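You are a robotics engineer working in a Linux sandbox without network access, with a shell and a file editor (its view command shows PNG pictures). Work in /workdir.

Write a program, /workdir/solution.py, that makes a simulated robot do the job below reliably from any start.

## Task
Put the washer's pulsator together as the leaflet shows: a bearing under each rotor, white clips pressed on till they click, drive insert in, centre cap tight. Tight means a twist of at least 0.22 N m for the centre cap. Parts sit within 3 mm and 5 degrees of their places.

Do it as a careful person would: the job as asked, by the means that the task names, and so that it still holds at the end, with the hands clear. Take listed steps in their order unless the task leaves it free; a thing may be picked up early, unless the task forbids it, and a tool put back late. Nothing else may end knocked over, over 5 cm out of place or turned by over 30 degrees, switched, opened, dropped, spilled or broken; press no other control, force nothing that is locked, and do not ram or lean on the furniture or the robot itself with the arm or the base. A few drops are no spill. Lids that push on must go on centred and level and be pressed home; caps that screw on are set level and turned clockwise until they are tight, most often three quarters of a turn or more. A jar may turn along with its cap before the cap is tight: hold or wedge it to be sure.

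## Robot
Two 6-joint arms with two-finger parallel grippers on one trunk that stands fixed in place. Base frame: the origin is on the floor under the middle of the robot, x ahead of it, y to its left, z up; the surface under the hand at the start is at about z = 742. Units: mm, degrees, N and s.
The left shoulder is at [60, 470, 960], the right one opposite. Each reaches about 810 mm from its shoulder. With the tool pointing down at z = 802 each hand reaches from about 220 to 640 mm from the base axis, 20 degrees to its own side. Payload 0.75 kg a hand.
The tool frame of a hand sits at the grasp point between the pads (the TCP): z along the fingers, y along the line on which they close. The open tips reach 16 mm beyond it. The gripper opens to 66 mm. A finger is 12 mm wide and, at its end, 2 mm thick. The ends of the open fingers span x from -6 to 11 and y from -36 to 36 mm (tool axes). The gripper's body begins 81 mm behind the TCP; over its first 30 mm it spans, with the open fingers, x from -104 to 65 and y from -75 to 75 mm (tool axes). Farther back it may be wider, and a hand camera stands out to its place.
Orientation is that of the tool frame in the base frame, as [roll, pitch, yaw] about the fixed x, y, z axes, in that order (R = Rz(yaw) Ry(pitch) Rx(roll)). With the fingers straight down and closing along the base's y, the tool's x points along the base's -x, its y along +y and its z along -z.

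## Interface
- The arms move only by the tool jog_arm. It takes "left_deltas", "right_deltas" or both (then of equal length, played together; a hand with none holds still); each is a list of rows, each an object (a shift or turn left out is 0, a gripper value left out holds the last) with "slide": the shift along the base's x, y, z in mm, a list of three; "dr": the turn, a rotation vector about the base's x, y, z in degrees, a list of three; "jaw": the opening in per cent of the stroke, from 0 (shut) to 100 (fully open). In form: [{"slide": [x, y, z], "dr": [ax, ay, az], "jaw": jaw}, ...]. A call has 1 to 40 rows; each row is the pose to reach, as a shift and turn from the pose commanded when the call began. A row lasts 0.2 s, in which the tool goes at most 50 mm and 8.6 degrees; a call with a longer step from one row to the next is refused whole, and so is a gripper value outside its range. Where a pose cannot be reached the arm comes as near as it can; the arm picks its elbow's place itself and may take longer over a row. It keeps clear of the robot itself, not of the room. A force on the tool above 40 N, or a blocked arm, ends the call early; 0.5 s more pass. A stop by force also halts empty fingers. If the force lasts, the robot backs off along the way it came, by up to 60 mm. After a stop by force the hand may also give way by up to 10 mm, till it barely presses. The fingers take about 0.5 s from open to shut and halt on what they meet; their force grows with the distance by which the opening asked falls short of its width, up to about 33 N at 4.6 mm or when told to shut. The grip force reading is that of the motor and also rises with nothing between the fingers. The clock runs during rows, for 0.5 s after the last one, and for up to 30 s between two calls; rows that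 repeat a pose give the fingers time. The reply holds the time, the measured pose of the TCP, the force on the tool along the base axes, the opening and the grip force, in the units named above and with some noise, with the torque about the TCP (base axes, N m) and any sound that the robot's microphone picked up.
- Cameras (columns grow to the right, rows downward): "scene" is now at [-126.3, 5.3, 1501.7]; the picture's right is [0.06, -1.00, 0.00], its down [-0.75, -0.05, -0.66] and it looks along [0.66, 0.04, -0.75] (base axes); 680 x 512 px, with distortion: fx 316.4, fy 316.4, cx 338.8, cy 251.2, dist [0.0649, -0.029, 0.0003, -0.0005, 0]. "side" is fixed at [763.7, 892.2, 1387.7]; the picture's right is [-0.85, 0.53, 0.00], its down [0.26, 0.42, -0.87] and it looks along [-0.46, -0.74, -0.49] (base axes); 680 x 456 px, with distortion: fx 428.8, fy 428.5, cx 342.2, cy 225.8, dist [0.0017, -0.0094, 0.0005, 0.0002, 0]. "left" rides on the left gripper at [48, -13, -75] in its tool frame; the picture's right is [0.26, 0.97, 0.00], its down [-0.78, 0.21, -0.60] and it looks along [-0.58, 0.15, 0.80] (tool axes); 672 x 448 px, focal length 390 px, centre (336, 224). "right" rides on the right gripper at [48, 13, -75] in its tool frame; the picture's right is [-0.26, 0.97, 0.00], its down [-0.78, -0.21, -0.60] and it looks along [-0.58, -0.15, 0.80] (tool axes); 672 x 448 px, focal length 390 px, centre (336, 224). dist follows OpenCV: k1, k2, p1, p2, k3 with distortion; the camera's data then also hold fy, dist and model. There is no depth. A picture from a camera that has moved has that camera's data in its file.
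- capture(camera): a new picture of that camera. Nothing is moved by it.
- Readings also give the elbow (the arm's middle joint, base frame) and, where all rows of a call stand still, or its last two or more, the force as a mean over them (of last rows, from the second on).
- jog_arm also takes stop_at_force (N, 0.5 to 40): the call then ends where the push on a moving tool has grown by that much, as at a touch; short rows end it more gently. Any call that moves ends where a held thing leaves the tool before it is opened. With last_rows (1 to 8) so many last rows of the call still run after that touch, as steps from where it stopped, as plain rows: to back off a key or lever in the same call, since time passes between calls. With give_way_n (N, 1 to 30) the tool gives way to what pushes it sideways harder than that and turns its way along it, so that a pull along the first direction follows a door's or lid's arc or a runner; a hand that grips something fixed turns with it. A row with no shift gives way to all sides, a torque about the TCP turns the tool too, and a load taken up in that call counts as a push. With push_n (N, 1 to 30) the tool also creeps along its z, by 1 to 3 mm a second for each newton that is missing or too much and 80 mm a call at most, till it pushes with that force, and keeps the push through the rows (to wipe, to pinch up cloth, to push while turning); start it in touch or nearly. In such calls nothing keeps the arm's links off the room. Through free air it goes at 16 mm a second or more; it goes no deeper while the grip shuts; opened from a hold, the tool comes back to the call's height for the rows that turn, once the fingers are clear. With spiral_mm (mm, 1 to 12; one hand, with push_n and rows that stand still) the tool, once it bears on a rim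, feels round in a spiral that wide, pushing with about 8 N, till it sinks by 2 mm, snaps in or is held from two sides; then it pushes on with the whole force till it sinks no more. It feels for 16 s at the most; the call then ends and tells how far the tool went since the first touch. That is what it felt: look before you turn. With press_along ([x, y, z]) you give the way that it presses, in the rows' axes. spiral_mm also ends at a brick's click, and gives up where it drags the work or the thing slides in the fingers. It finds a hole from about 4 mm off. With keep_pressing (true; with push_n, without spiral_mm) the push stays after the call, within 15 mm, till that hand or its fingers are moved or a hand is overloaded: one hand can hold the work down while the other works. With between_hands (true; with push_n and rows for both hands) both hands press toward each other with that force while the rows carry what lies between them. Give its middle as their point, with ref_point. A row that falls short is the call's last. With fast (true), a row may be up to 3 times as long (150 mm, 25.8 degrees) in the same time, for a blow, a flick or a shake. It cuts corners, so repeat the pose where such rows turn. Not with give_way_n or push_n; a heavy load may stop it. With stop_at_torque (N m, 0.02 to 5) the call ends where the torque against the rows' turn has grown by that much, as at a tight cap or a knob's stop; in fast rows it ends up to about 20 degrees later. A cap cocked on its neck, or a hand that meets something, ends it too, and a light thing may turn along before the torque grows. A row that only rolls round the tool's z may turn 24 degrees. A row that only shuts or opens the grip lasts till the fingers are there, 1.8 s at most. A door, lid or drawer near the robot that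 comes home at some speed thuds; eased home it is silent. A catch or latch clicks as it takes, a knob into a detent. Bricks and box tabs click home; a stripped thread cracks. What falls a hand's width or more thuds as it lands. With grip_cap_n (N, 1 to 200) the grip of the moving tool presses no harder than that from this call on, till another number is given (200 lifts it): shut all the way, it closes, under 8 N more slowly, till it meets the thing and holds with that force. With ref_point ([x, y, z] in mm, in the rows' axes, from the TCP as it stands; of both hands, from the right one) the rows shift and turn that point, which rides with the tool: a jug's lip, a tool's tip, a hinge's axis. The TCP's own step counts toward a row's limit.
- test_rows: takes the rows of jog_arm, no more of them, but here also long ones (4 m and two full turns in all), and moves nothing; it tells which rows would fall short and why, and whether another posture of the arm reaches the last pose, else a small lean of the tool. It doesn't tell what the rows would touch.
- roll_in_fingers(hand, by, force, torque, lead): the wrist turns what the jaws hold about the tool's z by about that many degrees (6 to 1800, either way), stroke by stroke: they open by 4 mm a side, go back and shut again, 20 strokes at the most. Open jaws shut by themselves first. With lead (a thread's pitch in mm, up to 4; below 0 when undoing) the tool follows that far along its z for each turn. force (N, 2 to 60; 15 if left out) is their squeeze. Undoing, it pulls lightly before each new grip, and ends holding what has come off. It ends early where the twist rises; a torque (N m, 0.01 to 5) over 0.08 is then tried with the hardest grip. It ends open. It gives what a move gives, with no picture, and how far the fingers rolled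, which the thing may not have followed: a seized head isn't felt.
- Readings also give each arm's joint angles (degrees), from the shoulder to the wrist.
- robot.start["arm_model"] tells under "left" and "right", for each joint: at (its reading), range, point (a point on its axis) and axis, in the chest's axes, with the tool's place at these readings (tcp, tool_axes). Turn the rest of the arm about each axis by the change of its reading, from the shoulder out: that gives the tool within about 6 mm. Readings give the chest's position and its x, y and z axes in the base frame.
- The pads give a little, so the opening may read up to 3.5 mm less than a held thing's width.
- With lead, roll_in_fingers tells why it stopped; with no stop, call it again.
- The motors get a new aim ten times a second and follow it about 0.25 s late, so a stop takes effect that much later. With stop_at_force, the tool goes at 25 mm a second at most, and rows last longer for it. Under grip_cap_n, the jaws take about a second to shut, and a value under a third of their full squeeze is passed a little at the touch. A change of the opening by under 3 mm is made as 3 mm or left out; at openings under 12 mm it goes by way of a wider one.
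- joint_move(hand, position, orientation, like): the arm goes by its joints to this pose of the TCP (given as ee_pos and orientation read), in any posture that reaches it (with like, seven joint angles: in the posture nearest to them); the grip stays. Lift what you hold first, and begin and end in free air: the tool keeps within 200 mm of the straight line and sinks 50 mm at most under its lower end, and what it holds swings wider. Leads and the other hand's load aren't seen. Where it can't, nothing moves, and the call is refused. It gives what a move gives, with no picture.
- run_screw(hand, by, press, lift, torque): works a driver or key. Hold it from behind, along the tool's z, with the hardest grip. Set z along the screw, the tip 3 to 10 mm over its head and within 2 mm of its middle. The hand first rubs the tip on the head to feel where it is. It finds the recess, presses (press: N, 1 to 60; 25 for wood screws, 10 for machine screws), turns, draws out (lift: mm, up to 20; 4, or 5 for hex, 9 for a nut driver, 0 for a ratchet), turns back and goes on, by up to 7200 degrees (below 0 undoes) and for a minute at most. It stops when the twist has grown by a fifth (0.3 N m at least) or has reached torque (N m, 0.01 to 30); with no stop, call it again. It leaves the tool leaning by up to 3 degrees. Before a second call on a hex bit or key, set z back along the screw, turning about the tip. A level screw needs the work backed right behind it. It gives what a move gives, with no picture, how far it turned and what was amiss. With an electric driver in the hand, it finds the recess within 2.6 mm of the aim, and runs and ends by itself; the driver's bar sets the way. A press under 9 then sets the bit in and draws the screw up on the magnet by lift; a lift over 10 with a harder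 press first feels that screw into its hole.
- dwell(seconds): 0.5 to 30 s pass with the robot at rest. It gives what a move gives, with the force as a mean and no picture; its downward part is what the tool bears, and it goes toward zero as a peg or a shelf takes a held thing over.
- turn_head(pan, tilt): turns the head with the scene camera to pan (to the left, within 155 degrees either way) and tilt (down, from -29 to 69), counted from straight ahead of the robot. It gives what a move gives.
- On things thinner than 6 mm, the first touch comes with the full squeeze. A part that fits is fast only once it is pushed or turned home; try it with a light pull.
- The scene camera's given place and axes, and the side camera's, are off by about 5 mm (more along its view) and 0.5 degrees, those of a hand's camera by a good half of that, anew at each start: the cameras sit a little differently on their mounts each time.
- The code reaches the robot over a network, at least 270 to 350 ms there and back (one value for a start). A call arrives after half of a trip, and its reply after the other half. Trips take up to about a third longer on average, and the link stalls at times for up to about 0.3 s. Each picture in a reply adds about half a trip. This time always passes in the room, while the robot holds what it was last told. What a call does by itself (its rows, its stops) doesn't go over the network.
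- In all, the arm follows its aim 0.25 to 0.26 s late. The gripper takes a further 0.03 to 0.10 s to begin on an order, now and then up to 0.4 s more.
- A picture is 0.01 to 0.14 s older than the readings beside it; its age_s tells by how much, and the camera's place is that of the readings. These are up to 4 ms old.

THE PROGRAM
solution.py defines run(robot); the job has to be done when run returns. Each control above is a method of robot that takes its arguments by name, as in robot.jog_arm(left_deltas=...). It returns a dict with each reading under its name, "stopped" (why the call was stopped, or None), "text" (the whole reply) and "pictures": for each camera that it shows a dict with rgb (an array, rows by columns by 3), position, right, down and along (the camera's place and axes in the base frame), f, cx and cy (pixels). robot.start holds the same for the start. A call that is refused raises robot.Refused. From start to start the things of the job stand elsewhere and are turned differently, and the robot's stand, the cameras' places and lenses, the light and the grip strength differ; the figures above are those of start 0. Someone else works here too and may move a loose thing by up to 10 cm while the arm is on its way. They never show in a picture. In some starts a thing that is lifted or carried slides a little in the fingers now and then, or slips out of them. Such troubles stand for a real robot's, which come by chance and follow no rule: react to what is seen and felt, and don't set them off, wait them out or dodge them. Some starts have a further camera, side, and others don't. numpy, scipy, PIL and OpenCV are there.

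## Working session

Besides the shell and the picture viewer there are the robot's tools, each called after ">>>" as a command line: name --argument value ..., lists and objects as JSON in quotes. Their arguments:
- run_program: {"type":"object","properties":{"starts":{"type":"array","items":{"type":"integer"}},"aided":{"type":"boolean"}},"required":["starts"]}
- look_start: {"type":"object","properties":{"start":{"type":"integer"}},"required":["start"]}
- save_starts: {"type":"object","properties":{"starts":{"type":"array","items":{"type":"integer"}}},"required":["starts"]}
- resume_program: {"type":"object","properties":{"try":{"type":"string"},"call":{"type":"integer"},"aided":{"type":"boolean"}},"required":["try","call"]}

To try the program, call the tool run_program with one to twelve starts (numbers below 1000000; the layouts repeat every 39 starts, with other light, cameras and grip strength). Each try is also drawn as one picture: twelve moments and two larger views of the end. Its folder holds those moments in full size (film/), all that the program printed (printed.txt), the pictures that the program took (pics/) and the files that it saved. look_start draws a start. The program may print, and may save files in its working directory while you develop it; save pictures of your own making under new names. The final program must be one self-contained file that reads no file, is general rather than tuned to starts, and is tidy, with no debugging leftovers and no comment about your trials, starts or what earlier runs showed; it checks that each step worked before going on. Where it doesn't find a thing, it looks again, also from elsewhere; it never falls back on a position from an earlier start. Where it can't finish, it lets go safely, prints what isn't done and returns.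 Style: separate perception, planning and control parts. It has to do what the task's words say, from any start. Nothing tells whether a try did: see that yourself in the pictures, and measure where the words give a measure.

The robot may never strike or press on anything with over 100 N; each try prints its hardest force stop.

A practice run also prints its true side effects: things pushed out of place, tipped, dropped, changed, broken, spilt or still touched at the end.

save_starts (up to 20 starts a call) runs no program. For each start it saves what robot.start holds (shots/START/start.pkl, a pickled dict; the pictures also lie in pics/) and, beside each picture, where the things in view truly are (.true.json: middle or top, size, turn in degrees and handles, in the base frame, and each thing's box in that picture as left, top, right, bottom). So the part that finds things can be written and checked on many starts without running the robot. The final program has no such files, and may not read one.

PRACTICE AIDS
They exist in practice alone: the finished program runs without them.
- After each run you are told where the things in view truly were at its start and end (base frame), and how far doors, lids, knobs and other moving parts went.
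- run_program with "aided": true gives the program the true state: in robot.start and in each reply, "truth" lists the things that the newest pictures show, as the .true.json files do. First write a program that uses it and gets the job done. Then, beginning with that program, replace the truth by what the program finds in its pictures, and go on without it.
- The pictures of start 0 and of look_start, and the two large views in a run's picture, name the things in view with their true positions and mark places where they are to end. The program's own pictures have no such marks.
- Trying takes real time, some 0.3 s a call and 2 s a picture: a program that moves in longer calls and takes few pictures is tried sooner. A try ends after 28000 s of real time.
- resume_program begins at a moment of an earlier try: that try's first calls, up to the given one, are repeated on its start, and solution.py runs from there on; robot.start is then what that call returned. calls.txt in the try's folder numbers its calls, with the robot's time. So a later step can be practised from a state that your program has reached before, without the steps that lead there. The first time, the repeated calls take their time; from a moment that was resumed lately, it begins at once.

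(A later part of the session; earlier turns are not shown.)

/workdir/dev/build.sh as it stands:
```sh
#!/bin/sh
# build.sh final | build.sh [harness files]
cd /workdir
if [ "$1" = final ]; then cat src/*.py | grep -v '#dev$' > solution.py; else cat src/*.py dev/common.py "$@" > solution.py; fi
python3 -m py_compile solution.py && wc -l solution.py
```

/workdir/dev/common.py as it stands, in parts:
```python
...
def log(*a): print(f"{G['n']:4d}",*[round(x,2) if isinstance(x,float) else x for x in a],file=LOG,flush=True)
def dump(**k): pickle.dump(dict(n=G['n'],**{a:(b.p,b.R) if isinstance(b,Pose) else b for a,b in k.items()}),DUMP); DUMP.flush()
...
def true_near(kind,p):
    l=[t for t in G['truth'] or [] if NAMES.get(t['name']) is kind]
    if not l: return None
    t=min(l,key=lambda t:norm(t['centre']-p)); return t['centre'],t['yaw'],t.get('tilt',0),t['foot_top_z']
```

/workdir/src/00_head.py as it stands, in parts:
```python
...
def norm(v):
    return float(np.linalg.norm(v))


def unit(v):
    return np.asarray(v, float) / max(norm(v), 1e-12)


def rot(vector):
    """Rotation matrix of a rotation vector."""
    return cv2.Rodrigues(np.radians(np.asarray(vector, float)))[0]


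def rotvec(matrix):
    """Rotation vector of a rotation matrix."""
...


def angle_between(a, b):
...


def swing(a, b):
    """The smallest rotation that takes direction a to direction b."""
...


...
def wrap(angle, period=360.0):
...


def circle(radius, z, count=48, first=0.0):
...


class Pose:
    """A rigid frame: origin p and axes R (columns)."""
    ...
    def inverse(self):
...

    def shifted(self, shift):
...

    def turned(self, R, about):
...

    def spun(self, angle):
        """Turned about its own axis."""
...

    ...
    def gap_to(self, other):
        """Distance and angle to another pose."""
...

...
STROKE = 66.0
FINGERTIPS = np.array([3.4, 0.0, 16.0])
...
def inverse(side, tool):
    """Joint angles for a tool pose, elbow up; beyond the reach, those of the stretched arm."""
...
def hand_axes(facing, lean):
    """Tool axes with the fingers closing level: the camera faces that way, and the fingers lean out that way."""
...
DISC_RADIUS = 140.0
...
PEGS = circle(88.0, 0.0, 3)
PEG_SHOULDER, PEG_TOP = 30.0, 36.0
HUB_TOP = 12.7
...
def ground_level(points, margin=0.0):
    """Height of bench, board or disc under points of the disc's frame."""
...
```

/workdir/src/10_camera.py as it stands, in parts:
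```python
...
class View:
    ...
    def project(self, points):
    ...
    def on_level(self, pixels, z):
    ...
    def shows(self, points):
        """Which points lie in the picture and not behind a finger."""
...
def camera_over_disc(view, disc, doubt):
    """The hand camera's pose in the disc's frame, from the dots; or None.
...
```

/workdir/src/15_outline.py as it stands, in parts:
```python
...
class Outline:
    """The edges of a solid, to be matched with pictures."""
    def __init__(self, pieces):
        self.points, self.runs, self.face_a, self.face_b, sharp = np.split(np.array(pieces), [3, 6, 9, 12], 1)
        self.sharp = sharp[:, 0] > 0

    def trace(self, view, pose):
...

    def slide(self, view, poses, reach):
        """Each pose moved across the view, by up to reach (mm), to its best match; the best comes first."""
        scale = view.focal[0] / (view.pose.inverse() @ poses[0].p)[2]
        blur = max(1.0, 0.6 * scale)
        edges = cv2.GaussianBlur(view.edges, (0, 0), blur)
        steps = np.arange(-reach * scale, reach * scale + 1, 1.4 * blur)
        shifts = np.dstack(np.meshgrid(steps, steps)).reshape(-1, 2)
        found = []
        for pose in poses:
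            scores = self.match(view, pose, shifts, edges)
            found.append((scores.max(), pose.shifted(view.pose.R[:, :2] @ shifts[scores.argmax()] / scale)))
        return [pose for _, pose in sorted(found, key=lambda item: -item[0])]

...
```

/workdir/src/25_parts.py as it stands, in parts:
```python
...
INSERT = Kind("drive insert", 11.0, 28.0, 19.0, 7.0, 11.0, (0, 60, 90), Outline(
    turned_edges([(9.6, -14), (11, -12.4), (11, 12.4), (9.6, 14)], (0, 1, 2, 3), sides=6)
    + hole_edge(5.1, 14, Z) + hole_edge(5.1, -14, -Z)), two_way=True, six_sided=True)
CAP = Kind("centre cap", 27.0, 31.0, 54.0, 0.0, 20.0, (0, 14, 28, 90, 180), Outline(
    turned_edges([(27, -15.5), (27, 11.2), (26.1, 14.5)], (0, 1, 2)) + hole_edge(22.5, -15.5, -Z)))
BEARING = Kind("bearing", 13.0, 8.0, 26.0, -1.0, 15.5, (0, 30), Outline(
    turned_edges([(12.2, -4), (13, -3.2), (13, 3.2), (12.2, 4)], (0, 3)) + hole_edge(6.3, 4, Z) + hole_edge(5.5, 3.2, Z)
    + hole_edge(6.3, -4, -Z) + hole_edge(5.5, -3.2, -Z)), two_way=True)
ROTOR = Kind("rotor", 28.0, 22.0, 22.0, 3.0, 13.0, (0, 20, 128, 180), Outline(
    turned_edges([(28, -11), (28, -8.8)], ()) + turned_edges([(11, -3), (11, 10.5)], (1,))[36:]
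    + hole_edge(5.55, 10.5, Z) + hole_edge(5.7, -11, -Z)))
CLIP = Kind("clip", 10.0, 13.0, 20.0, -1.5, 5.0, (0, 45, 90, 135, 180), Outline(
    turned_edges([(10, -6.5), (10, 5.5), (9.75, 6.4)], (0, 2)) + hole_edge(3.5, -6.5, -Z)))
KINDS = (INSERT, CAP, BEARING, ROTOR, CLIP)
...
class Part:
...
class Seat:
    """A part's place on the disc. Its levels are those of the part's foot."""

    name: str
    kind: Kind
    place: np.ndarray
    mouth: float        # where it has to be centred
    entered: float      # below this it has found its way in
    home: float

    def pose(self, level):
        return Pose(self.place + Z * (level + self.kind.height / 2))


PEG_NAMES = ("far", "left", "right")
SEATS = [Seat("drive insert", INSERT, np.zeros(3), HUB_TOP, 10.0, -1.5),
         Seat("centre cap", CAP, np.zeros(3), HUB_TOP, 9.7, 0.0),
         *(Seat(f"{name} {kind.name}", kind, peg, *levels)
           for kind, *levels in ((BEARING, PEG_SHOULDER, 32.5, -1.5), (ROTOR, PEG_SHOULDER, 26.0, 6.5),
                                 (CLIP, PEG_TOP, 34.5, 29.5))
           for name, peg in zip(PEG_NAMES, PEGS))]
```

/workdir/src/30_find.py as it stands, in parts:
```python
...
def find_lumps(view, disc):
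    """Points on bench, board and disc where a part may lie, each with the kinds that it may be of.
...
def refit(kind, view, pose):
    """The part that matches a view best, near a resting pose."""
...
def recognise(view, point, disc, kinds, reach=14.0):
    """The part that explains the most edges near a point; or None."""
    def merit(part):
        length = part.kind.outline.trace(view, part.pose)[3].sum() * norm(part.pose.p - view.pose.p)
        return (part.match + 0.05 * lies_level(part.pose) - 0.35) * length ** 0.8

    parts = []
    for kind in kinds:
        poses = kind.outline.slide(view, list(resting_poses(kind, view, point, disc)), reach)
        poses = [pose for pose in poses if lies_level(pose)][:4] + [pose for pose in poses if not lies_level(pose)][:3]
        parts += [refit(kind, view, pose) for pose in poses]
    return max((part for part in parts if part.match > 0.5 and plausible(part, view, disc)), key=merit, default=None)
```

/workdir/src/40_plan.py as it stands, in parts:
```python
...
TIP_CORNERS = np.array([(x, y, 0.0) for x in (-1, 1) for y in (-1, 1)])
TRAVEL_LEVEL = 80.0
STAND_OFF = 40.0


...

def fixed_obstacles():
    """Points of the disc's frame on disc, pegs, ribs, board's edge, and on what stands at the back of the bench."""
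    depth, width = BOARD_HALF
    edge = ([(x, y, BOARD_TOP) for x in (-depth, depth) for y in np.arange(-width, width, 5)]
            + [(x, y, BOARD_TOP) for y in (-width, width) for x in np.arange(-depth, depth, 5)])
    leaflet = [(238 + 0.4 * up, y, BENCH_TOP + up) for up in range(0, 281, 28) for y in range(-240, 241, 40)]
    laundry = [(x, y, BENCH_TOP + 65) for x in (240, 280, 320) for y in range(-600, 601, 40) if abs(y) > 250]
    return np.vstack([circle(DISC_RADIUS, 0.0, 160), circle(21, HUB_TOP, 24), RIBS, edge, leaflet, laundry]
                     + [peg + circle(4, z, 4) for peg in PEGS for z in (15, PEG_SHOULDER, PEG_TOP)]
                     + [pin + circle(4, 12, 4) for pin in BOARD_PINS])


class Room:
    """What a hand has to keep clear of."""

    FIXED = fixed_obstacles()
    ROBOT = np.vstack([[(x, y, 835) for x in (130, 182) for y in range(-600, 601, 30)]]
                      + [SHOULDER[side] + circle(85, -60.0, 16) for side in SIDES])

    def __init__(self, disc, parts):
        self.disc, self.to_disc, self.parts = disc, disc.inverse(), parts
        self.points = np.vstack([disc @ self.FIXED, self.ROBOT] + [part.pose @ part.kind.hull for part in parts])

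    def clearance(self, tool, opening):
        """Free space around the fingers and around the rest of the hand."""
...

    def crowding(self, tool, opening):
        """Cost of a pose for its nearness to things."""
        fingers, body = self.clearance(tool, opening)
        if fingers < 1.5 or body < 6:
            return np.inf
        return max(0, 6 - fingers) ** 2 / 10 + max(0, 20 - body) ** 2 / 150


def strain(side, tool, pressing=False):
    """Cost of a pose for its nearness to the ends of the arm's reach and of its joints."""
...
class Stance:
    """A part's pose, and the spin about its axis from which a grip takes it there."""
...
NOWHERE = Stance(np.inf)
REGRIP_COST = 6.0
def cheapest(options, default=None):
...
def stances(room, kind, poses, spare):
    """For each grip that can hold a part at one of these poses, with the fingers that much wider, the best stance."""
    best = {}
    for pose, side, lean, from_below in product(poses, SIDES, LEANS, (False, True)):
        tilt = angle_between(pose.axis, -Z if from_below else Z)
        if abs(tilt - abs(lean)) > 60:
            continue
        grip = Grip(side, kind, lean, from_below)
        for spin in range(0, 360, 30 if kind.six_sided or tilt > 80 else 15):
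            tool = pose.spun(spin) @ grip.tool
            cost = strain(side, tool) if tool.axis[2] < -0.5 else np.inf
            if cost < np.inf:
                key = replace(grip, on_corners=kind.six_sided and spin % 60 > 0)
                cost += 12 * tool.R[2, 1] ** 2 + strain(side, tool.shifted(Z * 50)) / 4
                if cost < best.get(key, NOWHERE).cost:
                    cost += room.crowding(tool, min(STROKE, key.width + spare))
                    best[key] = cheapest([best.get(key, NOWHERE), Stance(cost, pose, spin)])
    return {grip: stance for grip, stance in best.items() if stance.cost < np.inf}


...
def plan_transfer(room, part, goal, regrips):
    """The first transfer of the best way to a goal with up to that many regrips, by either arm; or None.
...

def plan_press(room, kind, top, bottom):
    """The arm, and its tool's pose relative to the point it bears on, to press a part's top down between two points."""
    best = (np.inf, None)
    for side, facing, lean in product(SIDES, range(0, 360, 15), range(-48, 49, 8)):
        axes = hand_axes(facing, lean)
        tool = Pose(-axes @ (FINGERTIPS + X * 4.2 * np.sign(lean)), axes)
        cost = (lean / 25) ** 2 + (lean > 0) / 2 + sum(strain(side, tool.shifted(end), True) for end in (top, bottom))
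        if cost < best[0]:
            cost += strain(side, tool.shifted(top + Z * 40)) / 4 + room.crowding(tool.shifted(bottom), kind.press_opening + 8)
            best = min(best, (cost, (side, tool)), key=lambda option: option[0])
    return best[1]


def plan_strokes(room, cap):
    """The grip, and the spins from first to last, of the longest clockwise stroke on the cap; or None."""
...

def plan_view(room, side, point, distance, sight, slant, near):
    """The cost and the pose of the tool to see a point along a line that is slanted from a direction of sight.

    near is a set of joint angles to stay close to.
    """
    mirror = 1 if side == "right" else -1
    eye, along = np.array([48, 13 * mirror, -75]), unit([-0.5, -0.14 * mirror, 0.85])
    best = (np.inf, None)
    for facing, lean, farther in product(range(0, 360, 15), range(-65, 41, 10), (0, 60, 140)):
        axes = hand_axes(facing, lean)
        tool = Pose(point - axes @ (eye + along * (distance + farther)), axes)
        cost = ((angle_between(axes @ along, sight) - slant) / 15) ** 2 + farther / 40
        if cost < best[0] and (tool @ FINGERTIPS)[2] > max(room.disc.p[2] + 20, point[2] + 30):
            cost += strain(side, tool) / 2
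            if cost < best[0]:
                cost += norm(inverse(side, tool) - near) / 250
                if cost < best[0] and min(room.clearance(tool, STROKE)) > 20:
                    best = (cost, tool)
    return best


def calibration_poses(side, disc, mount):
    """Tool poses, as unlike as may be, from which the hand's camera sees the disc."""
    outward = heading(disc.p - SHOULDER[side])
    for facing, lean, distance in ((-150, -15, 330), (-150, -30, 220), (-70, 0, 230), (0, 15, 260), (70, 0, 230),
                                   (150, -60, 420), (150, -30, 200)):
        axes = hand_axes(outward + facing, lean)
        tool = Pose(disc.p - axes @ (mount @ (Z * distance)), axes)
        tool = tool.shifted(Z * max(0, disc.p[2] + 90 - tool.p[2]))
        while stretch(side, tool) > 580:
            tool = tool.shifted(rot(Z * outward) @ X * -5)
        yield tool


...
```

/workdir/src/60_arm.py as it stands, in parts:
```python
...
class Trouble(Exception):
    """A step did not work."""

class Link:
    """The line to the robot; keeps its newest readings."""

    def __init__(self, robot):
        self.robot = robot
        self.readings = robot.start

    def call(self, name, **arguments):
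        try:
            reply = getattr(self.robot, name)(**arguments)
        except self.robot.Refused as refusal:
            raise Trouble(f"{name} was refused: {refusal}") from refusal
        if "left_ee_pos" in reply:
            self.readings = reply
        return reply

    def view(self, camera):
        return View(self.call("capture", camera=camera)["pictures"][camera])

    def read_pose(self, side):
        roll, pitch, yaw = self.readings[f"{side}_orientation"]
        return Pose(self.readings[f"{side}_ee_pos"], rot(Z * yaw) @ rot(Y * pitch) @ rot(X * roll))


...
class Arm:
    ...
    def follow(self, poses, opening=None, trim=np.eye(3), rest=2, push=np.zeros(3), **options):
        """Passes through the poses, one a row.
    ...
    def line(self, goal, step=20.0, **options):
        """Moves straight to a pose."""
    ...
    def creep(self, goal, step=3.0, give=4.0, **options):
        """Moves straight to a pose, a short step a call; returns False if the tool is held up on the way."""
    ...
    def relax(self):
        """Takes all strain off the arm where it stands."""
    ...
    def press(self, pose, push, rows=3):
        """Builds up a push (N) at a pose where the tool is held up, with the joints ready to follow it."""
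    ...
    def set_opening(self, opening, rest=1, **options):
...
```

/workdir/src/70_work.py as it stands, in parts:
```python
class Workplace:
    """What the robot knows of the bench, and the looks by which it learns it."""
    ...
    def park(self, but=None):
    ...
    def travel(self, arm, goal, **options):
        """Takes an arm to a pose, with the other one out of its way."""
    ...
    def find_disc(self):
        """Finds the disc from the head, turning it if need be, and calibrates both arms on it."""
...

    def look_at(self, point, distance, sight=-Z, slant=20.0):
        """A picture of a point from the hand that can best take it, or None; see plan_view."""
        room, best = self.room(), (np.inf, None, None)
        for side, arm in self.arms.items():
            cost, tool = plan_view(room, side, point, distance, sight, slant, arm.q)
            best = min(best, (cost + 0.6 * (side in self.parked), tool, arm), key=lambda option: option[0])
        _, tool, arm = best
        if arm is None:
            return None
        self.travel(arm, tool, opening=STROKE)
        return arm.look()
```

View /workdir/tmp/c.png

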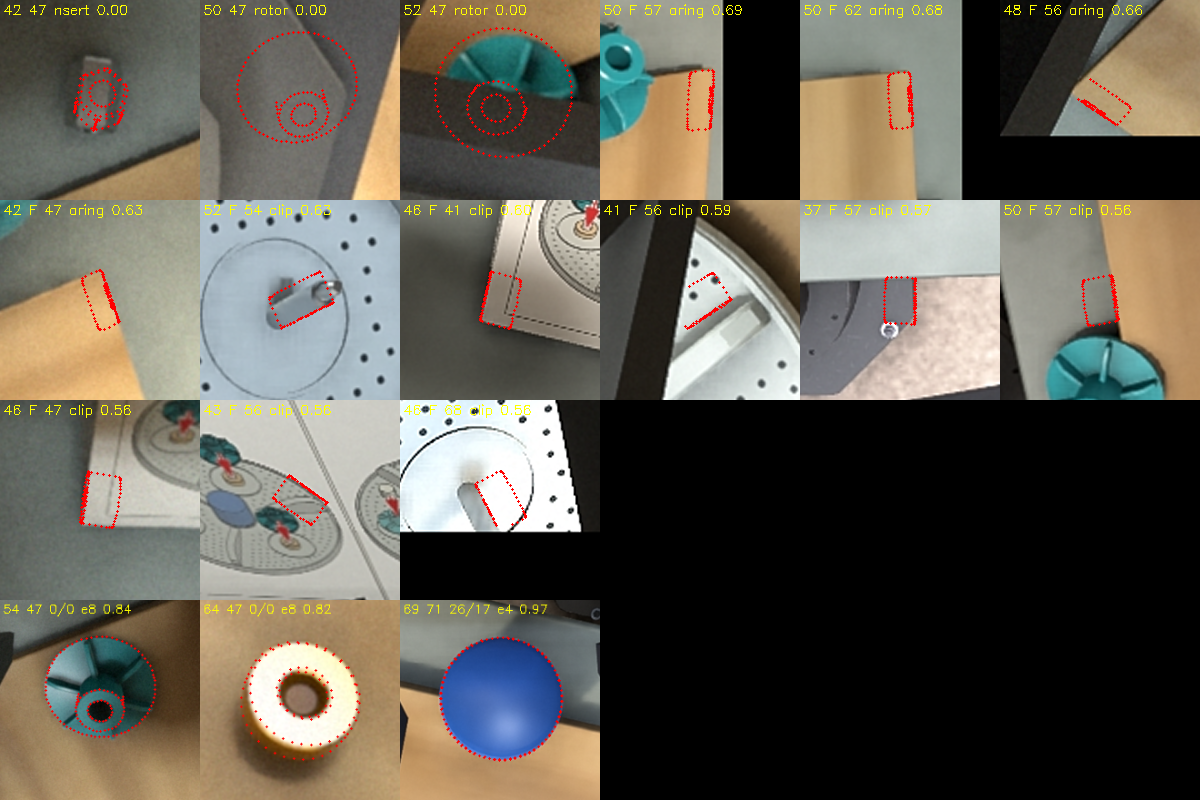

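```bash
cd /workdir && python3 - <<'E'
s=open('src/15_outline.py').read()
s=s.replace('''        self.points, self.runs, self.face_a, self.face_b, sharp = np.split(np.array(pieces), [3, 6, 9, 12], 1)
        self.sharp = sharp[:, 0] > 0
''','''        self.pieces = np.array(pieces)
        self.points, self.runs, self.face_a, self.face_b, sharp = np.split(self.pieces, [3, 6, 9, 12], 1)
        self.sharp = sharp[:, 0] > 0

    def above(self, level):
        return Outline(self.pieces[self.points[:, 2] > level])
''')
s=s.replace("def slide(self, view, poses, reach):","def slide(self, view, poses, reach, keep_height=False):")
s=s.replace('''            found.append((scores.max(), pose.shifted(view.pose.R[:, :2] @ shifts[scores.argmax()] / scale)))
''','''            moved = pose.p + view.pose.R[:, :2] @ shifts[scores.argmax()] / scale
            if keep_height:
                moved = view.on_level(view.project(moved), pose.p[2])
            found.append((scores.max(), Pose(moved, pose.R)))
''')
open('src/15_outline.py','w').write(s)

s=open('src/25_parts.py').read()
s=s.replace("15.5, (0, 30)","15.5, (0, 20)")
a=s.index("    mouth: float")
s=s[:a]+'''    mouth: float        # where it has to be centred
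    entered: float      # below this it has found its way in
    resting: float      # how far it goes in by itself
    home: float

    def pose(self, level):
        return Pose(self.place + Z * (level + self.kind.height / 2))


SEATS = [Seat("drive insert", INSERT, np.zeros(3), HUB_TOP, 8.0, -1.5, -1.5),
         Seat("centre cap", CAP, np.zeros(3), HUB_TOP, 9.7, 7.5, 0.0),
         *(Seat(f"{name} {kind.name}", kind, peg, *levels)
           for kind, *levels in ((BEARING, PEG_SHOULDER, 32.5, 29.0, -1.5), (ROTOR, PEG_SHOULDER, 24.0, 6.5, 6.5),
                                 (CLIP, PEG_TOP, 34.5, 33.0, 29.5))
           for name, peg in zip(("far", "left", "right"), PEGS))]
'''
open('src/25_parts.py','w').write(s)

s=open('src/30_find.py').read()
s=s.replace("point, disc)), reach)","point, disc)), reach, keep_height=True)")
s+='''

def find_again(part, view, reach):
    """A part as a new view shows it within reach (mm) of its known place; or None."""
    slid = part.kind.outline.slide(view, [part.pose], reach, keep_height=True)[0]
    found = max((refit(part.kind, view, pose) for pose in (part.pose, slid)), key=lambda fit: fit.match)
    log('again', found.pose.p - part.pose.p, rotvec(found.pose.R @ part.pose.R.T), found.match)  #dev
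    dump(tag='fit', kind=part.kind.name, pose=found.pose, what='again')  #dev
    return found if found.match > 0.5 else None


def find_in_fingers(kind, view, held):
    """A part's pose in the tool's frame, after it may have slid or swung from the pose in which it was held."""
    expected, outline = view.tool @ held, kind.outline
    kept = outline.fit([view], expected, expected, (1.5, 1.5, 0.15, 0.1, 0.1, 0.5), expected.R)
    swung = [expected.turned(rot(view.tool.R[:, 1] * angle), view.tool @ FINGERTIPS) for angle in range(-40, 41, 10)]
    moved = max((outline.fit([view], pose, pose, (3, 1.5, 3, 1, 5, 1), view.tool.R)
                 for pose in [kept] + outline.slide(view, swung, 7.0)[:3]), key=lambda pose: outline.match(view, pose)[0])
    pose = moved if outline.match(view, moved)[0] > outline.match(view, kept)[0] + 0.08 else kept
    log_hand(kind, view, expected, kept, moved, pose is moved)  #dev
    return view.tool.inverse() @ pose


def find_on_seat(seat, view, disc):
    """The level at which a slanted view shows a part on its seat; or None."""
    outline = seat.kind.outline.above(1.0 if seat.kind is INSERT else -np.inf)
    levels = np.arange(seat.home - 3, seat.mouth + 9, 0.25)
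    rough = disc @ seat.pose(max(levels, key=lambda level: outline.match(view, disc @ seat.pose(level))[0]))
    pose = outline.fit([view], rough, rough, (0.1, 0.1, 3, 0.3, 0.3, 1))
    level, match = (disc.inverse() @ pose.p)[2] - seat.kind.height / 2, outline.match(view, pose)[0]
    log('on seat', seat.name, level, match, 'TRUE', true_on(seat))  #dev
    dump(tag='fit', kind=seat.kind.name, pose=pose, what='seat', disc=disc, seat=seat.name)  #dev
    return level if match > 0.45 else None
'''
open('src/30_find.py','w').write(s)

s=open('src/40_plan.py').read()
s=s.replace('''    def crowding(self''','''    def in_sight(self, eye, points):
        """Which points are hidden from an eye by neither the robot's own plate nor the disc."""
        def passing(height):
            return points + (eye - points) * (height - points[..., 2:]) / (eye - points)[..., 2:]

        past_disc = np.linalg.norm(passing(self.disc.p[2]) - self.disc.p, axis=-1) > DISC_RADIUS + 8
        return (passing(PLATE_TOP)[..., 0] > PLATE_FRONT + 12) & (past_disc | (points[..., 2] > self.disc.p[2] - 3))

    def crowding(self''')
s=s.replace("[(x, y, 835) for x in (130, 182)","[(x, y, PLATE_TOP) for x in (130, PLATE_FRONT)")
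s=s.replace("TRAVEL_LEVEL = 80.0","PLATE_FRONT, PLATE_TOP = 182.0, 835.0     # of the plate that carries the arms\nTRAVEL_LEVEL = 80.0")
s=s.replace('''                    cost += room.crowding(tool, min(STROKE, key.width + spare))
''','''                    cost += room.crowding(tool, min(STROKE, key.width + spare))
                    if cost < np.inf and tool.axis[2] > -0.9:
                        cost += room.crowding(stand_off(tool), STROKE)
''')
s=s.replace('''def fixed_obstacles''','''def stand_off(tool, distance=40.0):
    return tool.shifted(-tool.axis * distance)


def fixed_obstacles''').replace("STAND_OFF = 40.0\n","")
a=s.index("def plan_view");b=s.index("def calibration_poses")
s=s[:a]+'''def plan_view(room, side, near, point, distance, axis, slant, unlike):
    """The cost and the pose of the tool to see a point along a line that is slanted from an axis.

    near is a set of joint angles to stay close to, unlike a list of lines of sight to stay away from.
    """
    mirror = 1 if side == "right" else -1
    eye, along = np.array([48, 13 * mirror, -75]), unit([-0.48, -0.14 * mirror, 0.86])
    best = (np.inf, None)
    for facing, lean, farther in product(range(0, 360, 15), range(-75, 41, 10), (0, 60, 140)):
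        axes = hand_axes(facing, lean)
        tool, sight = Pose(point - axes @ (eye + along * (distance + farther)), axes), axes @ along
        cost = (((abs(wrap(angle_between(sight, axis), 180)) - slant) / 15) ** 2 + farther / 40
                + (max(0, angle_between(sight, -Z) - 45) / 8) ** 2 + 6 * any(sight @ other > 0.9 for other in unlike))
        if cost < best[0] and (tool @ FINGERTIPS)[2] > max(room.disc.p[2] + 20, point[2] + 30):
            cost += strain(side, tool) / 2 + 20 * (not room.in_sight(tool @ eye, point))
            if cost < best[0]:
                cost += norm(inverse(side, tool) - near) / 250
                if cost < best[0] and min(room.clearance(tool, STROKE)) > 20:
                    best = (cost, tool)
    return best


def places_to_search(disc):
    """A grid of points just over bench, board and disc."""
    grid = np.array(list(product(range(-220, 231, 30), range(-570, 571, 30), [0.0])))
    places = disc @ (grid + np.outer(ground_level(grid) + 8, Z))
    return places[places[:, 0] > PLATE_FRONT]


def next_place(places, hint):
    """The place that has the most others around it, with a leaning toward a hint."""
    company = cKDTree(places).query_ball_point(places, 110, return_length=True)
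    return places[np.argmax(np.log(company) - np.linalg.norm(places - hint, axis=1) / 150)]


'''+s[b:]
s=s.replace('''def plan_press(''','''def plan_set_down(room, side, kind, held):
    """A pose on the board for a part that is held in any way, upright if possible."""
    for tilt in (0, 90, 180):
        options = [Stance(strain(side, tool) + tool.axis[2] + room.crowding(tool, min(STROKE, 2 * kind.radius + 12)), pose)
                   for spot in free_spots(room, kind, tilt) for pose in (spot.spun(spin) for spin in range(0, 360, 30))
                   for tool in [pose @ held.inverse()] if tool.axis[2] < -0.5]
        if cheapest(options, NOWHERE).cost < np.inf:
            return cheapest(options).pose
    return None


def plan_press(''')
open('src/40_plan.py','w').write(s)

s=open('src/70_work.py').read()
a=s.index("    def look_at")
s=s[:a]+'''    def sight_disc(self, view):
        """The disc's pose as a hand's view shows it, free of that arm's errors; or None."""
        camera = camera_over_disc(view, self.disc, 15)
        log('sight', *(('none',) if camera is None else rel(view.pose @ camera.inverse(), self.disc)))  #dev
        return None if camera is None else view.pose @ camera.inverse()

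    def look_at(self, point, distance, axis=Z, slant=0.0, unlike=()):
        """A view of a point from the hand that can best take it, or None; see plan_view."""
        room, best = self.room(), (np.inf, None, None)
        for side, arm in self.arms.items():
            cost, tool = plan_view(room, side, arm.q, point, distance, axis, slant, unlike)
            best = min(best, (cost + 0.6 * (side in self.parked), tool, arm), key=lambda option: option[0])
        _, tool, arm = best
        if arm is None:
            return None
        self.travel(arm, tool, opening=STROKE)
        return arm.look()

    def missing(self, kind):
        return sum(seat.kind is kind for seat in SEATS) > sum(part.kind is kind for part in self.room().parts)

    def search(self, kinds, hint):
        """Looks over the bench, from a hint outward and twice if need be, till no part of these kinds is missing."""
        for slant in (0.0, 25.0):
            places = places_to_search(self.disc)
            while len(places) > 12 and any(self.missing(kind) for kind in kinds):
                place = next_place(places, hint)
                view = self.look_at(place, 290, slant=slant)
                log('search', self.disc.inverse() @ place, len(places), view is not None)  #dev
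                done = np.linalg.norm(places - place, axis=1) < 50
                if view is not None:
                    done |= (view.shows(places[:, None] + circle(22, 0, 6)).all(1) & self.room().in_sight(view.pose.p, places)
                             & (np.linalg.norm(places - view.pose.p, axis=1) < 450))
                    self._note_new_parts(view)
                places = places[~done]

    def _note_new_parts(self, view):
        def is_new(point):
            return all(norm((point - part.pose.p)[:2]) > part.kind.radius + 4 for part in self.room().parts)

        for point, kinds in find_lumps(view, self.disc):
            if is_new(point) and any(self.missing(kind) for kind in kinds):
                suspect = recognise(view, point, self.disc, kinds)
                if suspect and is_new(suspect.pose.p):
                    part = self.inspect(suspect.pose.p, kinds)
                    if part and is_new(part.pose.p) and self.missing(part.kind):
                        self.loose.append(part)

    def inspect(self, point, kinds):
        """The part near a point, seen from close by; or None. Unless it plainly stands, two views have to agree."""
        axis, sights, seen = Z, [], []
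        while len(sights) < (5 if seen else 2):
            view = self.look_at(point, 150, axis, 27 + 18 * (1 - abs(axis[2])), sights)
            if view is None:
                break
            sights.append(unit(point - view.pose.p))
            part = recognise(view, point, self.disc, kinds)
            log_part('inspect', part, self.disc)  #dev
            if part:
                point, axis = part.pose.p, part.pose.axis
                agreed = any(other.kind is part.kind and norm(other.pose.p - point) < 10
                             and abs(other.pose.axis @ axis) > 0.94 and other.match + part.match > 1.15 for other in seen)
                end_shown = part.kind.two_way or abs(axis @ sights[-1]) > 0.45
                if (agreed and end_shown) or (abs(axis[2]) > 0.999 and part.match > 0.7):
                    return part
                seen.append(part)
        return None

    def examine(self, seat):
        """Looks whether a seat has its part; returns the part's level, or None."""
        point, sights = (self.disc @ seat.pose((seat.home + seat.mouth) / 2)).p, []
        self.fitted[seat] = Part(seat.kind, self.disc @ seat.pose(seat.mouth))
        disc_seen = False
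        while len(sights) < 3:
            view = self.look_at(point, 170, slant=42, unlike=sights)
            if view is None:
                break
            sights.append(unit(point - view.pose.p))
            disc = self.sight_disc(view)
            if disc is not None:
                disc_seen, level = True, find_on_seat(seat, view, disc)
                if level is not None:
                    self.fitted[seat].pose = self.disc @ seat.pose(level)
                    return level
        del self.fitted[seat]
        if not disc_seen:
            raise DiscLost("the disc is no longer where it was")
        return None
'''
open('src/70_work.py','w').write(s)
s=open('src/60_arm.py').read()
s=s.replace('''class Link:''','''class DiscLost(Trouble):
    """The disc does not show where it should."""


class Link:''')
open('src/60_arm.py','w').write(s)
E
cat > src/80_fit.py <<'E'


@dataclass
class Hold:
    """A part in a hand; its pose is in the tool's frame."""

    arm: Arm
    kind: Kind
    pose: Pose
    gap: float

    @property
    def lasts(self):
        return self.arm.opening > min(self.gap, self.kind.grip_width) - 4

    def look(self):
        """Takes a picture, and measures anew how the part sits in the fingers."""
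        if not self.lasts:
            raise Trouble(f"the {self.kind.name} slipped out of the fingers")
        view = self.arm.look()
        self.pose = find_in_fingers(self.kind, view, self.pose)
        return view


class Fitter:
    """Takes the parts to their seats and makes them fast."""

    SIDEWAYS = np.diag([1.0, 1.0, 0.0])
    HARDEST_PUSH = 31.0
    TWIST_GRIP, TIGHT_TWIST = 25.0, 0.3

    def __init__(self, workplace):
        self.place = workplace
        self.hold = None
        self.hint = workplace.disc.p

    # ---- Carrying ----

    def bring(self, seat):
        """Leaves a part resting on its seat."""
        self.place.search([seat.kind], self.hint)
        parts = [part for part in self.place.loose if part.kind is seat.kind]
        for _ in range(5):
            transfer = self._choose(parts, self.place.disc @ seat.pose(seat.resting))
            if transfer is None:
                raise Trouble(f"no {seat.kind.name} was found within reach")
            log('==', seat.name, transfer.grip.side, transfer.grip.lean, transfer.cost, transfer.final, G['t'])  #dev
            self.pick(transfer)
            end = transfer.end.pose.spun(transfer.end.spin)
            if transfer.final:
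                return self.set_on(seat, self.place.disc.R.T @ end.R)
            parts = [self.set_down(end)]
        raise Trouble(f"the {seat.kind.name} could not be turned the right way up")

    def _choose(self, parts, goal):
        """The best transfer of one of these parts; one that has fallen on the disc goes first."""
        parts = [part for part in parts if ground_level(self.place.disc.inverse() @ part.pose.p) == 0] or parts
        for regrips in (0, 3):
            best = cheapest(filter(None, (plan_transfer(self.place.room(part), part, goal, regrips) for part in parts)))
            if best and best.cost < REGRIP_COST:
                break
        return best

    def pick(self, transfer):
        part, grip, arm = transfer.part, transfer.grip, self.place.arms[transfer.grip.side]

        def grasp():
            return part.pose.spun(transfer.start.spin) @ grip.tool

        self.hint = part.pose.p
        self.place.travel(arm, stand_off(grasp()), opening=STROKE)
        self.place.loose.remove(part)
        part = find_again(part, arm.look(), 15)
        for _ in range(3):
            if part is None:
                break
            arm.line(stand_off(grasp(), 14), step=10, opening=grip.width + 14)
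            arm.creep(grasp(), step=3.5)
            part = find_again(part, arm.look(), 4)
            log('grasp miss', part and arm.pose.inverse() @ grasp().p)  #dev
            if part and (np.abs(arm.pose.inverse() @ (grasp() @ FINGERTIPS) - FINGERTIPS) < (2.2, 4.0, 1.7)).all():
                break
        if part is None:
            raise Trouble(f"the {grip.kind.name} is no longer where it was")
        arm.set_opening(0, rest=2)
        log('gap', arm.opening)  #dev
        if not -4.5 < arm.opening - grip.width < 2.5:
            raise Trouble(f"the fingers did not close on the {grip.kind.name}")
        held = arm.pose.inverse() @ part.pose.spun(transfer.start.spin)
        self.hold = Hold(arm, part.kind, Pose(held.p * (1, 0, 1), swing(held.R[:, 1], grip.tool.R[1]) @ held.R), arm.opening)
        arm.line(arm.target.shifted(Z * 25), step=6)
        self.hold.look()

    def release(self):
        """Lets go without stirring the part, and draws back."""
        arm, self.hold = self.hold.arm, None
        arm.relax()
        arm.set_opening(arm.opening + 9, rest=3)
        arm.line(arm.target.shifted(unit(Z - arm.target.axis) * 30), step=6)

    def set_down(self, pose):
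        """Puts the held part on the board, and returns it as it has come to lie."""
        arm, kind = self.hold.arm, self.hold.kind
        self.place.travel(arm, (pose @ self.hold.pose.inverse()).shifted(Z * 16))
        self.hint = pose.p
        self.hold.look()
        tool = pose @ self.hold.pose.inverse()
        arm.creep(tool.shifted(Z * 6))
        arm.creep(tool.shifted(Z * -8), step=2.0, give=2.5, trim=None)
        self.release()
        part = self.place.inspect(pose.p, [kind])
        if part is None:
            raise Trouble(f"the {kind.name} did not stay where it was put")
        self.place.loose.append(part)
        return part

    # ---- Seating ----

    def _sight_disc(self, arm, look):
        """The disc as the hand sees it from where it is, or else from a little higher."""
        for _ in range(3):
            disc = self.place.sight_disc(look())
            if disc is not None:
                return disc
            arm.line(stand_off(arm.target, 25))
        raise DiscLost("the disc is no longer where it was")

    @staticmethod
    def _come_down(arm, goal, point, tolerance):
        """Lowers the tool to a pose, anew till a point of the tool's frame arrives that close to its line."""
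        bias = np.zeros(3)
        for _ in range(5):
            arm.line(goal.shifted(Z * 15 + bias), step=8)
            arm.creep(goal.shifted(bias))
            miss = (arm.pose @ point - goal @ point) * (1, 1, 0)
            log('come down', miss)  #dev
            if norm(miss) < tolerance:
                break
            bias -= miss / 2

    def set_on(self, seat, axes):
        """Centres the held part over its seat, with these axes in the disc's frame, and lowers it till it is in."""
        hold, arm = self.hold, self.hold.arm

        def tool_at(level):
            return disc @ Pose(seat.pose(level).p, axes) @ hold.pose.inverse()

        def level_now():
            return (disc.inverse() @ arm.pose @ hold.pose).p[2] - seat.kind.height / 2

        disc = self.place.disc
        self.place.travel(arm, tool_at(max(seat.mouth + 20, 42)))
        self.hint = disc @ seat.place
        for offset in [np.zeros(3)] * 2 + list(circle(1.2, 0, 5)):
            disc = self._sight_disc(arm, hold.look)
            if strain(arm.side, tool_at(seat.resting)) == np.inf and hold.pose.gap_to(Pose())[0] > 1e9:
                break
            foot = tool_at(0).inverse() @ (disc @ seat.place)
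            self._come_down(arm, tool_at(seat.mouth + 3).shifted(offset), foot, 0.9)
            arm.creep(arm.target.shifted(Z * (seat.resting - seat.mouth - 7)), give=3.0, trim=None)
            log('lowered', level_now(), arm.force, (arm.pose @ foot - disc @ seat.place)[:2])  #dev
            for push in (4.0, 8.0):
                if level_now() > seat.resting + 1 or seat.kind in (BEARING, CLIP):
                    arm.press(tool_at(level_now()).shifted(offset), -Z * push)
                    log('nudged', level_now(), arm.force, (arm.pose @ foot - disc @ seat.place)[:2])  #dev
            if level_now() < seat.entered:
                return self.release()
            arm.look(); log('MISSED', true_on(seat))  #dev
            arm.relax()
            arm.line(tool_at(seat.mouth + 18), step=5)
        raise Trouble(f"the {seat.name} did not go in")

    def press_home(self, seat, level):
        """Presses a part down from that level with the fingertips, harder and harder till it goes no farther."""
        kind, disc = seat.kind, self.place.disc

        def top(level):
            return disc @ (seat.place + Z * (level + kind.height))

        def level_now():
            return (disc.inverse() @ (arm.pose @ contact))[2] - kind.height

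        plan = plan_press(self.place.room(self.place.fitted.get(seat)), kind, top(level), top(seat.home))
        if plan is None:
            raise Trouble(f"no hand can press on the {seat.name}")
        arm, tool = self.place.arms[plan[0]], plan[1]
        contact = tool.inverse().p
        self.place.travel(arm, tool.shifted(top(level + 22)), opening=kind.press_opening)
        disc = self._sight_disc(arm, arm.look)
        self._come_down(arm, tool.shifted(top(level + 3)), contact, 1.3)
        arm.creep(arm.target.shifted(Z * -9), give=2.5, trim=None)
        push = 6.0
        while push <= self.HARDEST_PUSH:
            level = level_now()
            arm.press(tool.shifted(top(level)), -Z * push)
            log('press', push, level_now(), arm.force, (arm.pose @ contact - top(0))[:2], arm.opening)  #dev
            if level_now() < seat.home - 3.5:
                break
            if level - level_now() < 1:
                if level_now() < seat.home + 1.5 and kind is not CLIP:
                    break
                push += 3
        arm.relax()
        log('relaxed', level_now())  #dev
        arm.line(arm.target.shifted(Z * 35), step=8)

    def screw_tight(self, seat, level):
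        """Turns the cap clockwise, stroke by stroke, till the twist rises well over that of the earlier strokes."""
        disc = self.place.disc
        plan = plan_strokes(self.place.room(self.place.fitted.get(seat)), disc @ seat.pose(2.0))
        if plan is None:
            raise Trouble("no hand can turn the centre cap")
        grip, spins = plan
        arm = self.place.arms[grip.side]

        def tool_at(spin, level=3.5):
            return disc @ seat.pose(level).spun(spin) @ grip.tool

        self.place.travel(arm, tool_at(spins[0], 40), opening=STROKE)
        disc = self._sight_disc(arm, arm.look)
        arm.creep(tool_at(spins[0]), step=6)
        steps = np.array_split(spins[1:], len(spins) // 5)
        free_twists = np.full(len(steps), np.inf)
        for _ in range(int(1600 / (spins[0] - spins[-1])) + 1):
            arm.set_opening(0, rest=2, grip_cap_n=self.TWIST_GRIP)
            log('stroke', arm.opening, arm.pose.p - arm.target.p)  #dev
            if abs(arm.opening - CAP.grip_width) > 5:
                raise Trouble("the fingers did not close on the centre cap")
            tight = 0
            for i, step in enumerate(steps):
                arm.follow([tool_at(spin) for spin in step], trim=None, rest=0, push=-Z * 3)
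                twist = (arm.torque + np.cross(arm.pose.p - disc.p, arm.force) / 1000)[2]
                log('  twist', twist, arm.force, arm.pose.p - arm.target.p, (arm.planned - arm.q)[5])  #dev
                free_twists[i] = min(free_twists[i], twist, 0.2)
                tight = tight + 1 if twist > free_twists[i] + self.TIGHT_TWIST else 0
                if tight == 2:
                    break
            arm.relax()
            arm.set_opening(STROKE, grip_cap_n=200)
            if tight == 2:
                return arm.line(arm.target.shifted(Z * 35), step=8)
            arm.follow([tool_at(spin) for spin in np.linspace(spins[-1], spins[0], len(spins) * 2 // 3)])
        raise Trouble("the centre cap did not get tight")

    # ---- The whole step ----

    def recover(self):
        """Empties the hands and lifts them clear."""
        if self.hold:
            self.hint = self.hold.arm.pose.p
            if not self.hold.lasts:
                self.hold = None
        for arm in self.place.arms.values():
            if arm.side not in self.place.parked:
                arm.relax()
                if not self.hold:
                    arm.set_opening(max(arm.opening + 10, 32), grip_cap_n=200)
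                arm.line(stand_off(arm.target, 30), step=8)
        if self.hold:
            self.set_down(plan_set_down(self.place.room(), self.hold.arm.side, self.hold.kind, self.hold.pose))

    def fit(self, seat):
        """Gets a part home on its seat, and sees that it is."""
        troubled = False
        for _ in range(8):
            try:
                if troubled:
                    self.recover()
                level = self.place.examine(seat) if troubled else None
                if level is None:
                    self.bring(seat)
                    level = self.place.examine(seat)
                if level is None:
                    raise Trouble(f"the {seat.name} did not stay on its seat")
                if seat.kind in (CAP, CLIP) or level > seat.home + 1.5:
                    (self.screw_tight if seat.kind is CAP else self.press_home)(seat, level)
                    level = self.place.examine(seat)
                if level is None or level > seat.home + 1.5:
                    raise Trouble(f"the {seat.name} is not home")
                return
            except Trouble as trouble:
                print(f"{seat.name}: {trouble}")
                log('TROUBLE', trouble)  #dev
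                troubled = True
        raise Trouble(f"the {seat.name} could not be fitted")


def run(robot):
    workplace, todo = Workplace(robot), list(SEATS)
    try:
        workplace.find_disc()
        workplace.search(KINDS, workplace.disc @ (-Y * 300))
        fitter = Fitter(workplace)
        while todo:
            fitter.fit(todo[0])
            todo.pop(0)
    except Trouble as trouble:
        print(f"Stopped: {trouble}. Not done: {', '.join(seat.name for seat in todo)}.")
    finish(workplace, todo)  #dev
    workplace.park()
E
cat >> dev/common.py <<'E'
def rel(ps,ref): d=ref.inverse()@ps; return d.p,rotvec(d.R)
def true_disc():
    for t in G['truth'] or []:
        if t['name']=='pulsator disc': G['disc']=Pose(t['centre'][:2]+[t['foot_top_z'][0]+24.7],rot(Z*(t['yaw']+90)))
    return G.get('disc')
def true_on(seat):
    d=true_disc()
    if d is None: return None
    t=true_near(seat.kind,d@seat.place)
    return t and (d.inverse()@np.array(t[0])-seat.pose(0).p,t[2])
def log_part(tag,part,disc):
    if part is None: return log(tag,None)
    t=true_near(part.kind,part.pose.p); dump(tag='fit',kind=part.kind.name,pose=part.pose,what=tag)
    log(tag,part.kind.name,(disc.inverse()@part.pose.p).round(),'tilt',round(angle_between(part.pose.axis,Z)),part.match,t and ('err',(true_disc()@disc.inverse()@part.pose.p-t[0]).round(),t[2]))
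def log_hand(kind,v,e,kept,moved,took):
    t=true_near(kind,e.p)
    log('hand',(kept.p-e.p)@v.tool.R,kind.outline.match(v,kept)[0],'MOVED' if took else 'free',(moved.p-e.p)@v.tool.R,rotvec(moved.R@e.R.T)@v.tool.R,kind.outline.match(v,moved)[0],'gap',v.opening,t and ((t[0]-e.p).round(1),t[2]))
    dump(tag='fit',kind=kind.name,pose=moved if took else kept,what='hand',expected=e)
def finish(w,todo):
    if w.disc is not None:
        w.look_at(w.disc.p,260,slant=35)
        for s in SEATS: log('END',s.name,true_on(s))
    log('RESULT',[s.name for s in todo],G['t'])
E
sh dev/build.sh
```

```text
1737 solution.py
```

>>> run_program --starts '[50,52,69]' --aided true

```text
start 50: the program ran to its end; ended at 1485 s after 647 calls; force stops 3, the hardest at 44 N; side effects: none; picture: runs/018_start50/film.png
truly, at the start (base frame, mm): rotor bearing middle [358.0, 274.0, 755.0], turned -86.0 degrees; small rotor middle [385.0, 386.0, 758.0], turned -101.0 degrees; rotor bearing middle [448.0, 280.0, 755.0], turned -86.0 degrees; small rotor middle [480.0, 442.0, 758.0], turned -91.0 degrees; rotor bearing middle [538.0, 287.0, 755.0], turned -86.0 degrees; small rotor middle [590.0, 385.0, 758.0], turned 55.0 degrees; drive insert middle [526.0, -297.0, 761.0], turned -72.0 degrees; rotor clip middle [556.0, -180.0, 754.0], turned 84.0 degrees; rotor clip middle [564.0, -95.0, 754.0], turned -9.0 degrees; rotor clip middle [310.0, -147.0, 742.0], turned 59.0 degrees; centre cap middle [610.0, -287.0, 763.0], turned 65.0 degrees; pulsator disc middle [473.0, 67.0, 781.0], turned -86.0 degrees; pulsator parts board middle [473.0, 67.0, 748.0], turned -86.0 degrees
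truly, at the end (base frame, mm): rotor bearing middle [358.0, 275.0, 755.0], turned -86.0 degrees; small rotor middle [384.0, 387.0, 758.0], turned -101.0 degrees; rotor bearing middle [560.0, 71.0, 800.0], turned 92.0 degrees; small rotor middle [480.0, 442.0, 758.0], turned -91.0 degrees; rotor bearing middle [537.0, 287.0, 755.0], turned -86.0 degrees; small rotor middle [590.0, 386.0, 758.0], turned 55.0 degrees; drive insert middle [472.0, 67.0, 787.0], turned 32.0 degrees; rotor clip middle [555.0, -180.0, 754.0], turned 84.0 degrees; rotor clip middle [563.0, -94.0, 754.0], turned -9.0 degrees; rotor clip middle [310.0, -147.0, 742.0], turned 59.0 degrees; centre cap middle [472.0, 67.0, 791.0], turned 126.0 degrees
far bearing: the far bearing is not home
far bearing: the left arm stopped: stopped in row 4 (left hand): the force on the tool passed its limit at 40 N (the readings are from after the stop); the commanded pose is now the measured one
far bearing: the far bearing is not home
far bearing: the far bearing is not home
far bearing: the far bearing is not home
far bearing: the left arm stopped: stopped in row 2 (left hand): the force on the tool passed its limit at 44 N (the readings are from after the stop); the commanded pose is now the measured one
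far bearing: the left arm stopped: stopped in row 4 (left hand): the force on the tool passed its limit at 40 N (the readings are from after the stop); the commanded pose is now the measured one
far bearing: the far bearing is not home
Stopped: the far bearing could not be fitted. Not done: far bearing, left bearing, right bearing, far rotor, left rotor, right rotor, far clip, left clip, right clip.

start 52: the program ran to its end; ended at 1237 s after 532 calls; force stops 5, the hardest at 42 N; side effects: none; picture: runs/018_start52/film.png
truly, at the start (base frame, mm): rotor bearing middle [291.0, 180.0, 753.0], turned -75.0 degrees; small rotor middle [211.0, 332.0, 756.0], turned 15.0 degrees; rotor bearing middle [378.0, 203.0, 753.0], turned -75.0 degrees; small rotor middle [301.0, 401.0, 755.0], turned 67.0 degrees; rotor bearing middle [465.0, 226.0, 753.0], turned -75.0 degrees; small rotor middle [302.0, 301.0, 756.0], turned 179.0 degrees; drive insert middle [434.0, -410.0, 759.0], turned 117.0 degrees; rotor clip middle [522.0, -401.0, 752.0], turned 109.0 degrees; rotor clip middle [479.0, -311.0, 752.0], turned -172.0 degrees; rotor clip middle [334.0, -215.0, 752.0], turned -112.0 degrees; centre cap middle [634.0, -192.0, 761.0], turned 28.0 degrees; pulsator disc middle [442.0, -2.0, 778.0], turned -75.0 degrees; pulsator parts board middle [442.0, -2.0, 746.0], turned -75.0 degrees
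truly, at the end (base frame, mm): rotor bearing middle [292.0, 179.0, 753.0], turned -75.0 degrees; small rotor middle [212.0, 331.0, 756.0], turned 15.0 degrees; rotor bearing middle [379.0, 202.0, 753.0], turned -75.0 degrees; small rotor middle [302.0, 401.0, 754.0], turned 67.0 degrees; rotor bearing middle [529.0, 17.0, 791.0], turned 162.0 degrees; small rotor middle [304.0, 300.0, 756.0], turned 179.0 degrees; rotor clip middle [523.0, -402.0, 752.0], turned 109.0 degrees; rotor clip middle [480.0, -312.0, 752.0], turned -172.0 degrees; rotor clip middle [335.0, -215.0, 752.0], turned -112.0 degrees; centre cap middle [443.0, -3.0, 788.0], turned -25.0 degrees
far bearing: the left arm stopped: stopped in row 3 (left hand): the force on the tool passed its limit at 42 N (the readings are from after the stop); the commanded pose is now the measured one
far bearing: the left arm stopped: stopped in row 4 (left hand): the force on the tool passed its limit at 41 N (the readings are from after the stop); the commanded pose is now the measured one
far bearing: the far bearing is not home
far bearing: the left arm stopped: stopped in row 5 (left hand): the force on the tool passed its limit at 41 N (the readings are from after the stop); the commanded pose is now the measured one
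far bearing: the left arm stopped: stopped in row 5 (left hand): the force on the tool passed its limit at 40 N (the readings are from after the stop); the commanded pose is now the measured one
far bearing: the far bearing is not home
far bearing: the far bearing is not home
far bearing: the left arm stopped: stopped in row 4 (left hand): the force on the tool passed its limit at 40 N (the readings are from after the stop); the commanded pose is now the measured one
Stopped: the far bearing could not be fitted. Not done: far bearing, left bearing, right bearing, far rotor, left rotor, right rotor, far clip, left clip, right clip.

start 69: the program ran to its end; ended at 2625 s after 1258 calls; force stops 9, the hardest at 46 N; side effects: none; picture: runs/018_start69/film.png
truly, at the start (base frame, mm): rotor bearing middle [344.0, 211.0, 759.0], turned -96.0 degrees; small rotor middle [516.0, 391.0, 762.0], turned -173.0 degrees; rotor bearing middle [433.0, 202.0, 759.0], turned -96.0 degrees; small rotor middle [352.0, 332.0, 762.0], turned 155.0 degrees; rotor bearing middle [523.0, 193.0, 759.0], turned -96.0 degrees; small rotor middle [626.0, 349.0, 760.0], turned -113.0 degrees; drive insert middle [361.0, -406.0, 765.0], turned -165.0 degrees; rotor clip middle [583.0, -211.0, 745.0], turned -111.0 degrees; rotor clip middle [240.0, -385.0, 757.0], turned 107.0 degrees; rotor clip middle [547.0, -294.0, 757.0], turned -83.0 degrees; centre cap middle [331.0, -198.0, 766.0], turned 75.0 degrees; pulsator disc middle [422.0, -13.0, 784.0], turned -96.0 degrees; pulsator parts board middle [422.0, -13.0, 752.0], turned -96.0 degrees
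truly, at the end (base frame, mm): rotor bearing middle [369.0, -84.0, 781.0], turned 112.0 degrees; small rotor middle [385.0, 67.0, 796.0], turned -94.0 degrees; rotor bearing middle [385.0, 67.0, 781.0], turned -61.0 degrees; small rotor middle [509.0, -23.0, 796.0], turned -47.0 degrees; rotor bearing middle [508.0, -23.0, 781.0], turned -34.0 degrees; small rotor middle [369.0, -85.0, 796.0], turned 152.0 degrees; drive insert middle [421.0, -13.0, 791.0], turned 24.0 degrees; rotor clip middle [583.0, -211.0, 745.0], turned -111.0 degrees; rotor clip middle [508.0, -23.0, 815.0], turned -156.0 degrees; rotor clip middle [546.0, -294.0, 757.0], turned -83.0 degrees; centre cap middle [421.0, -13.0, 794.0], turned -73.0 degrees
drive insert: the drive insert is not home
drive insert: the drive insert is not home
far bearing: the far bearing is not home
far bearing: the right arm stopped: stopped in row 5 (right hand): the force on the tool passed its limit at 46 N (the readings are from after the stop); the commanded pose is now the measured one
far bearing: the far bearing is not home
far bearing: the far bearing is not home
far bearing: the far bearing is not home
far bearing: the far bearing is not home
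far clip: the right arm stopped: stopped in row 3 (right hand): the force on the tool passed its limit at 42 N (the readings are from after the stop); the commanded pose is now the measured one
far clip: the right arm stopped: stopped in row 5 (right hand): the force on the tool passed its limit at 40 N (the readings are from after the stop); the commanded pose is now the measured one
far clip: the right arm stopped: stopped in row 5 (right hand): the force on the tool passed its limit at 40 N (the readings are from after the stop); the commanded pose is now the measured one
far clip: the right arm stopped: stopped in row 3 (right hand): the force on the tool passed its limit at 40 N (the readings are from after the stop); the commanded pose is now the measured one
far clip: the right arm stopped: stopped in row 4 (right hand): the force on the tool passed its limit at 41 N (the readings are from after the stop); the commanded pose is now the measured one
far clip: the right arm stopped: stopped in row 4 (right hand): the force on the tool passed its limit at 40 N (the readings are from after the stop); the commanded pose is now the measured one
far clip: the right arm stopped: stopped in row 3 (right hand): the force on the tool passed its limit at 40 N (the readings are from after the stop); the commanded pose is now the measured one
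far clip: the right arm stopped: stopped in row 5 (right hand): the force on the tool passed its limit at 40 N (the readings are from after the stop); the commanded pose is now the measured one
Stopped: the far clip could not be fitted. Not done: far clip, left clip, right clip.
```

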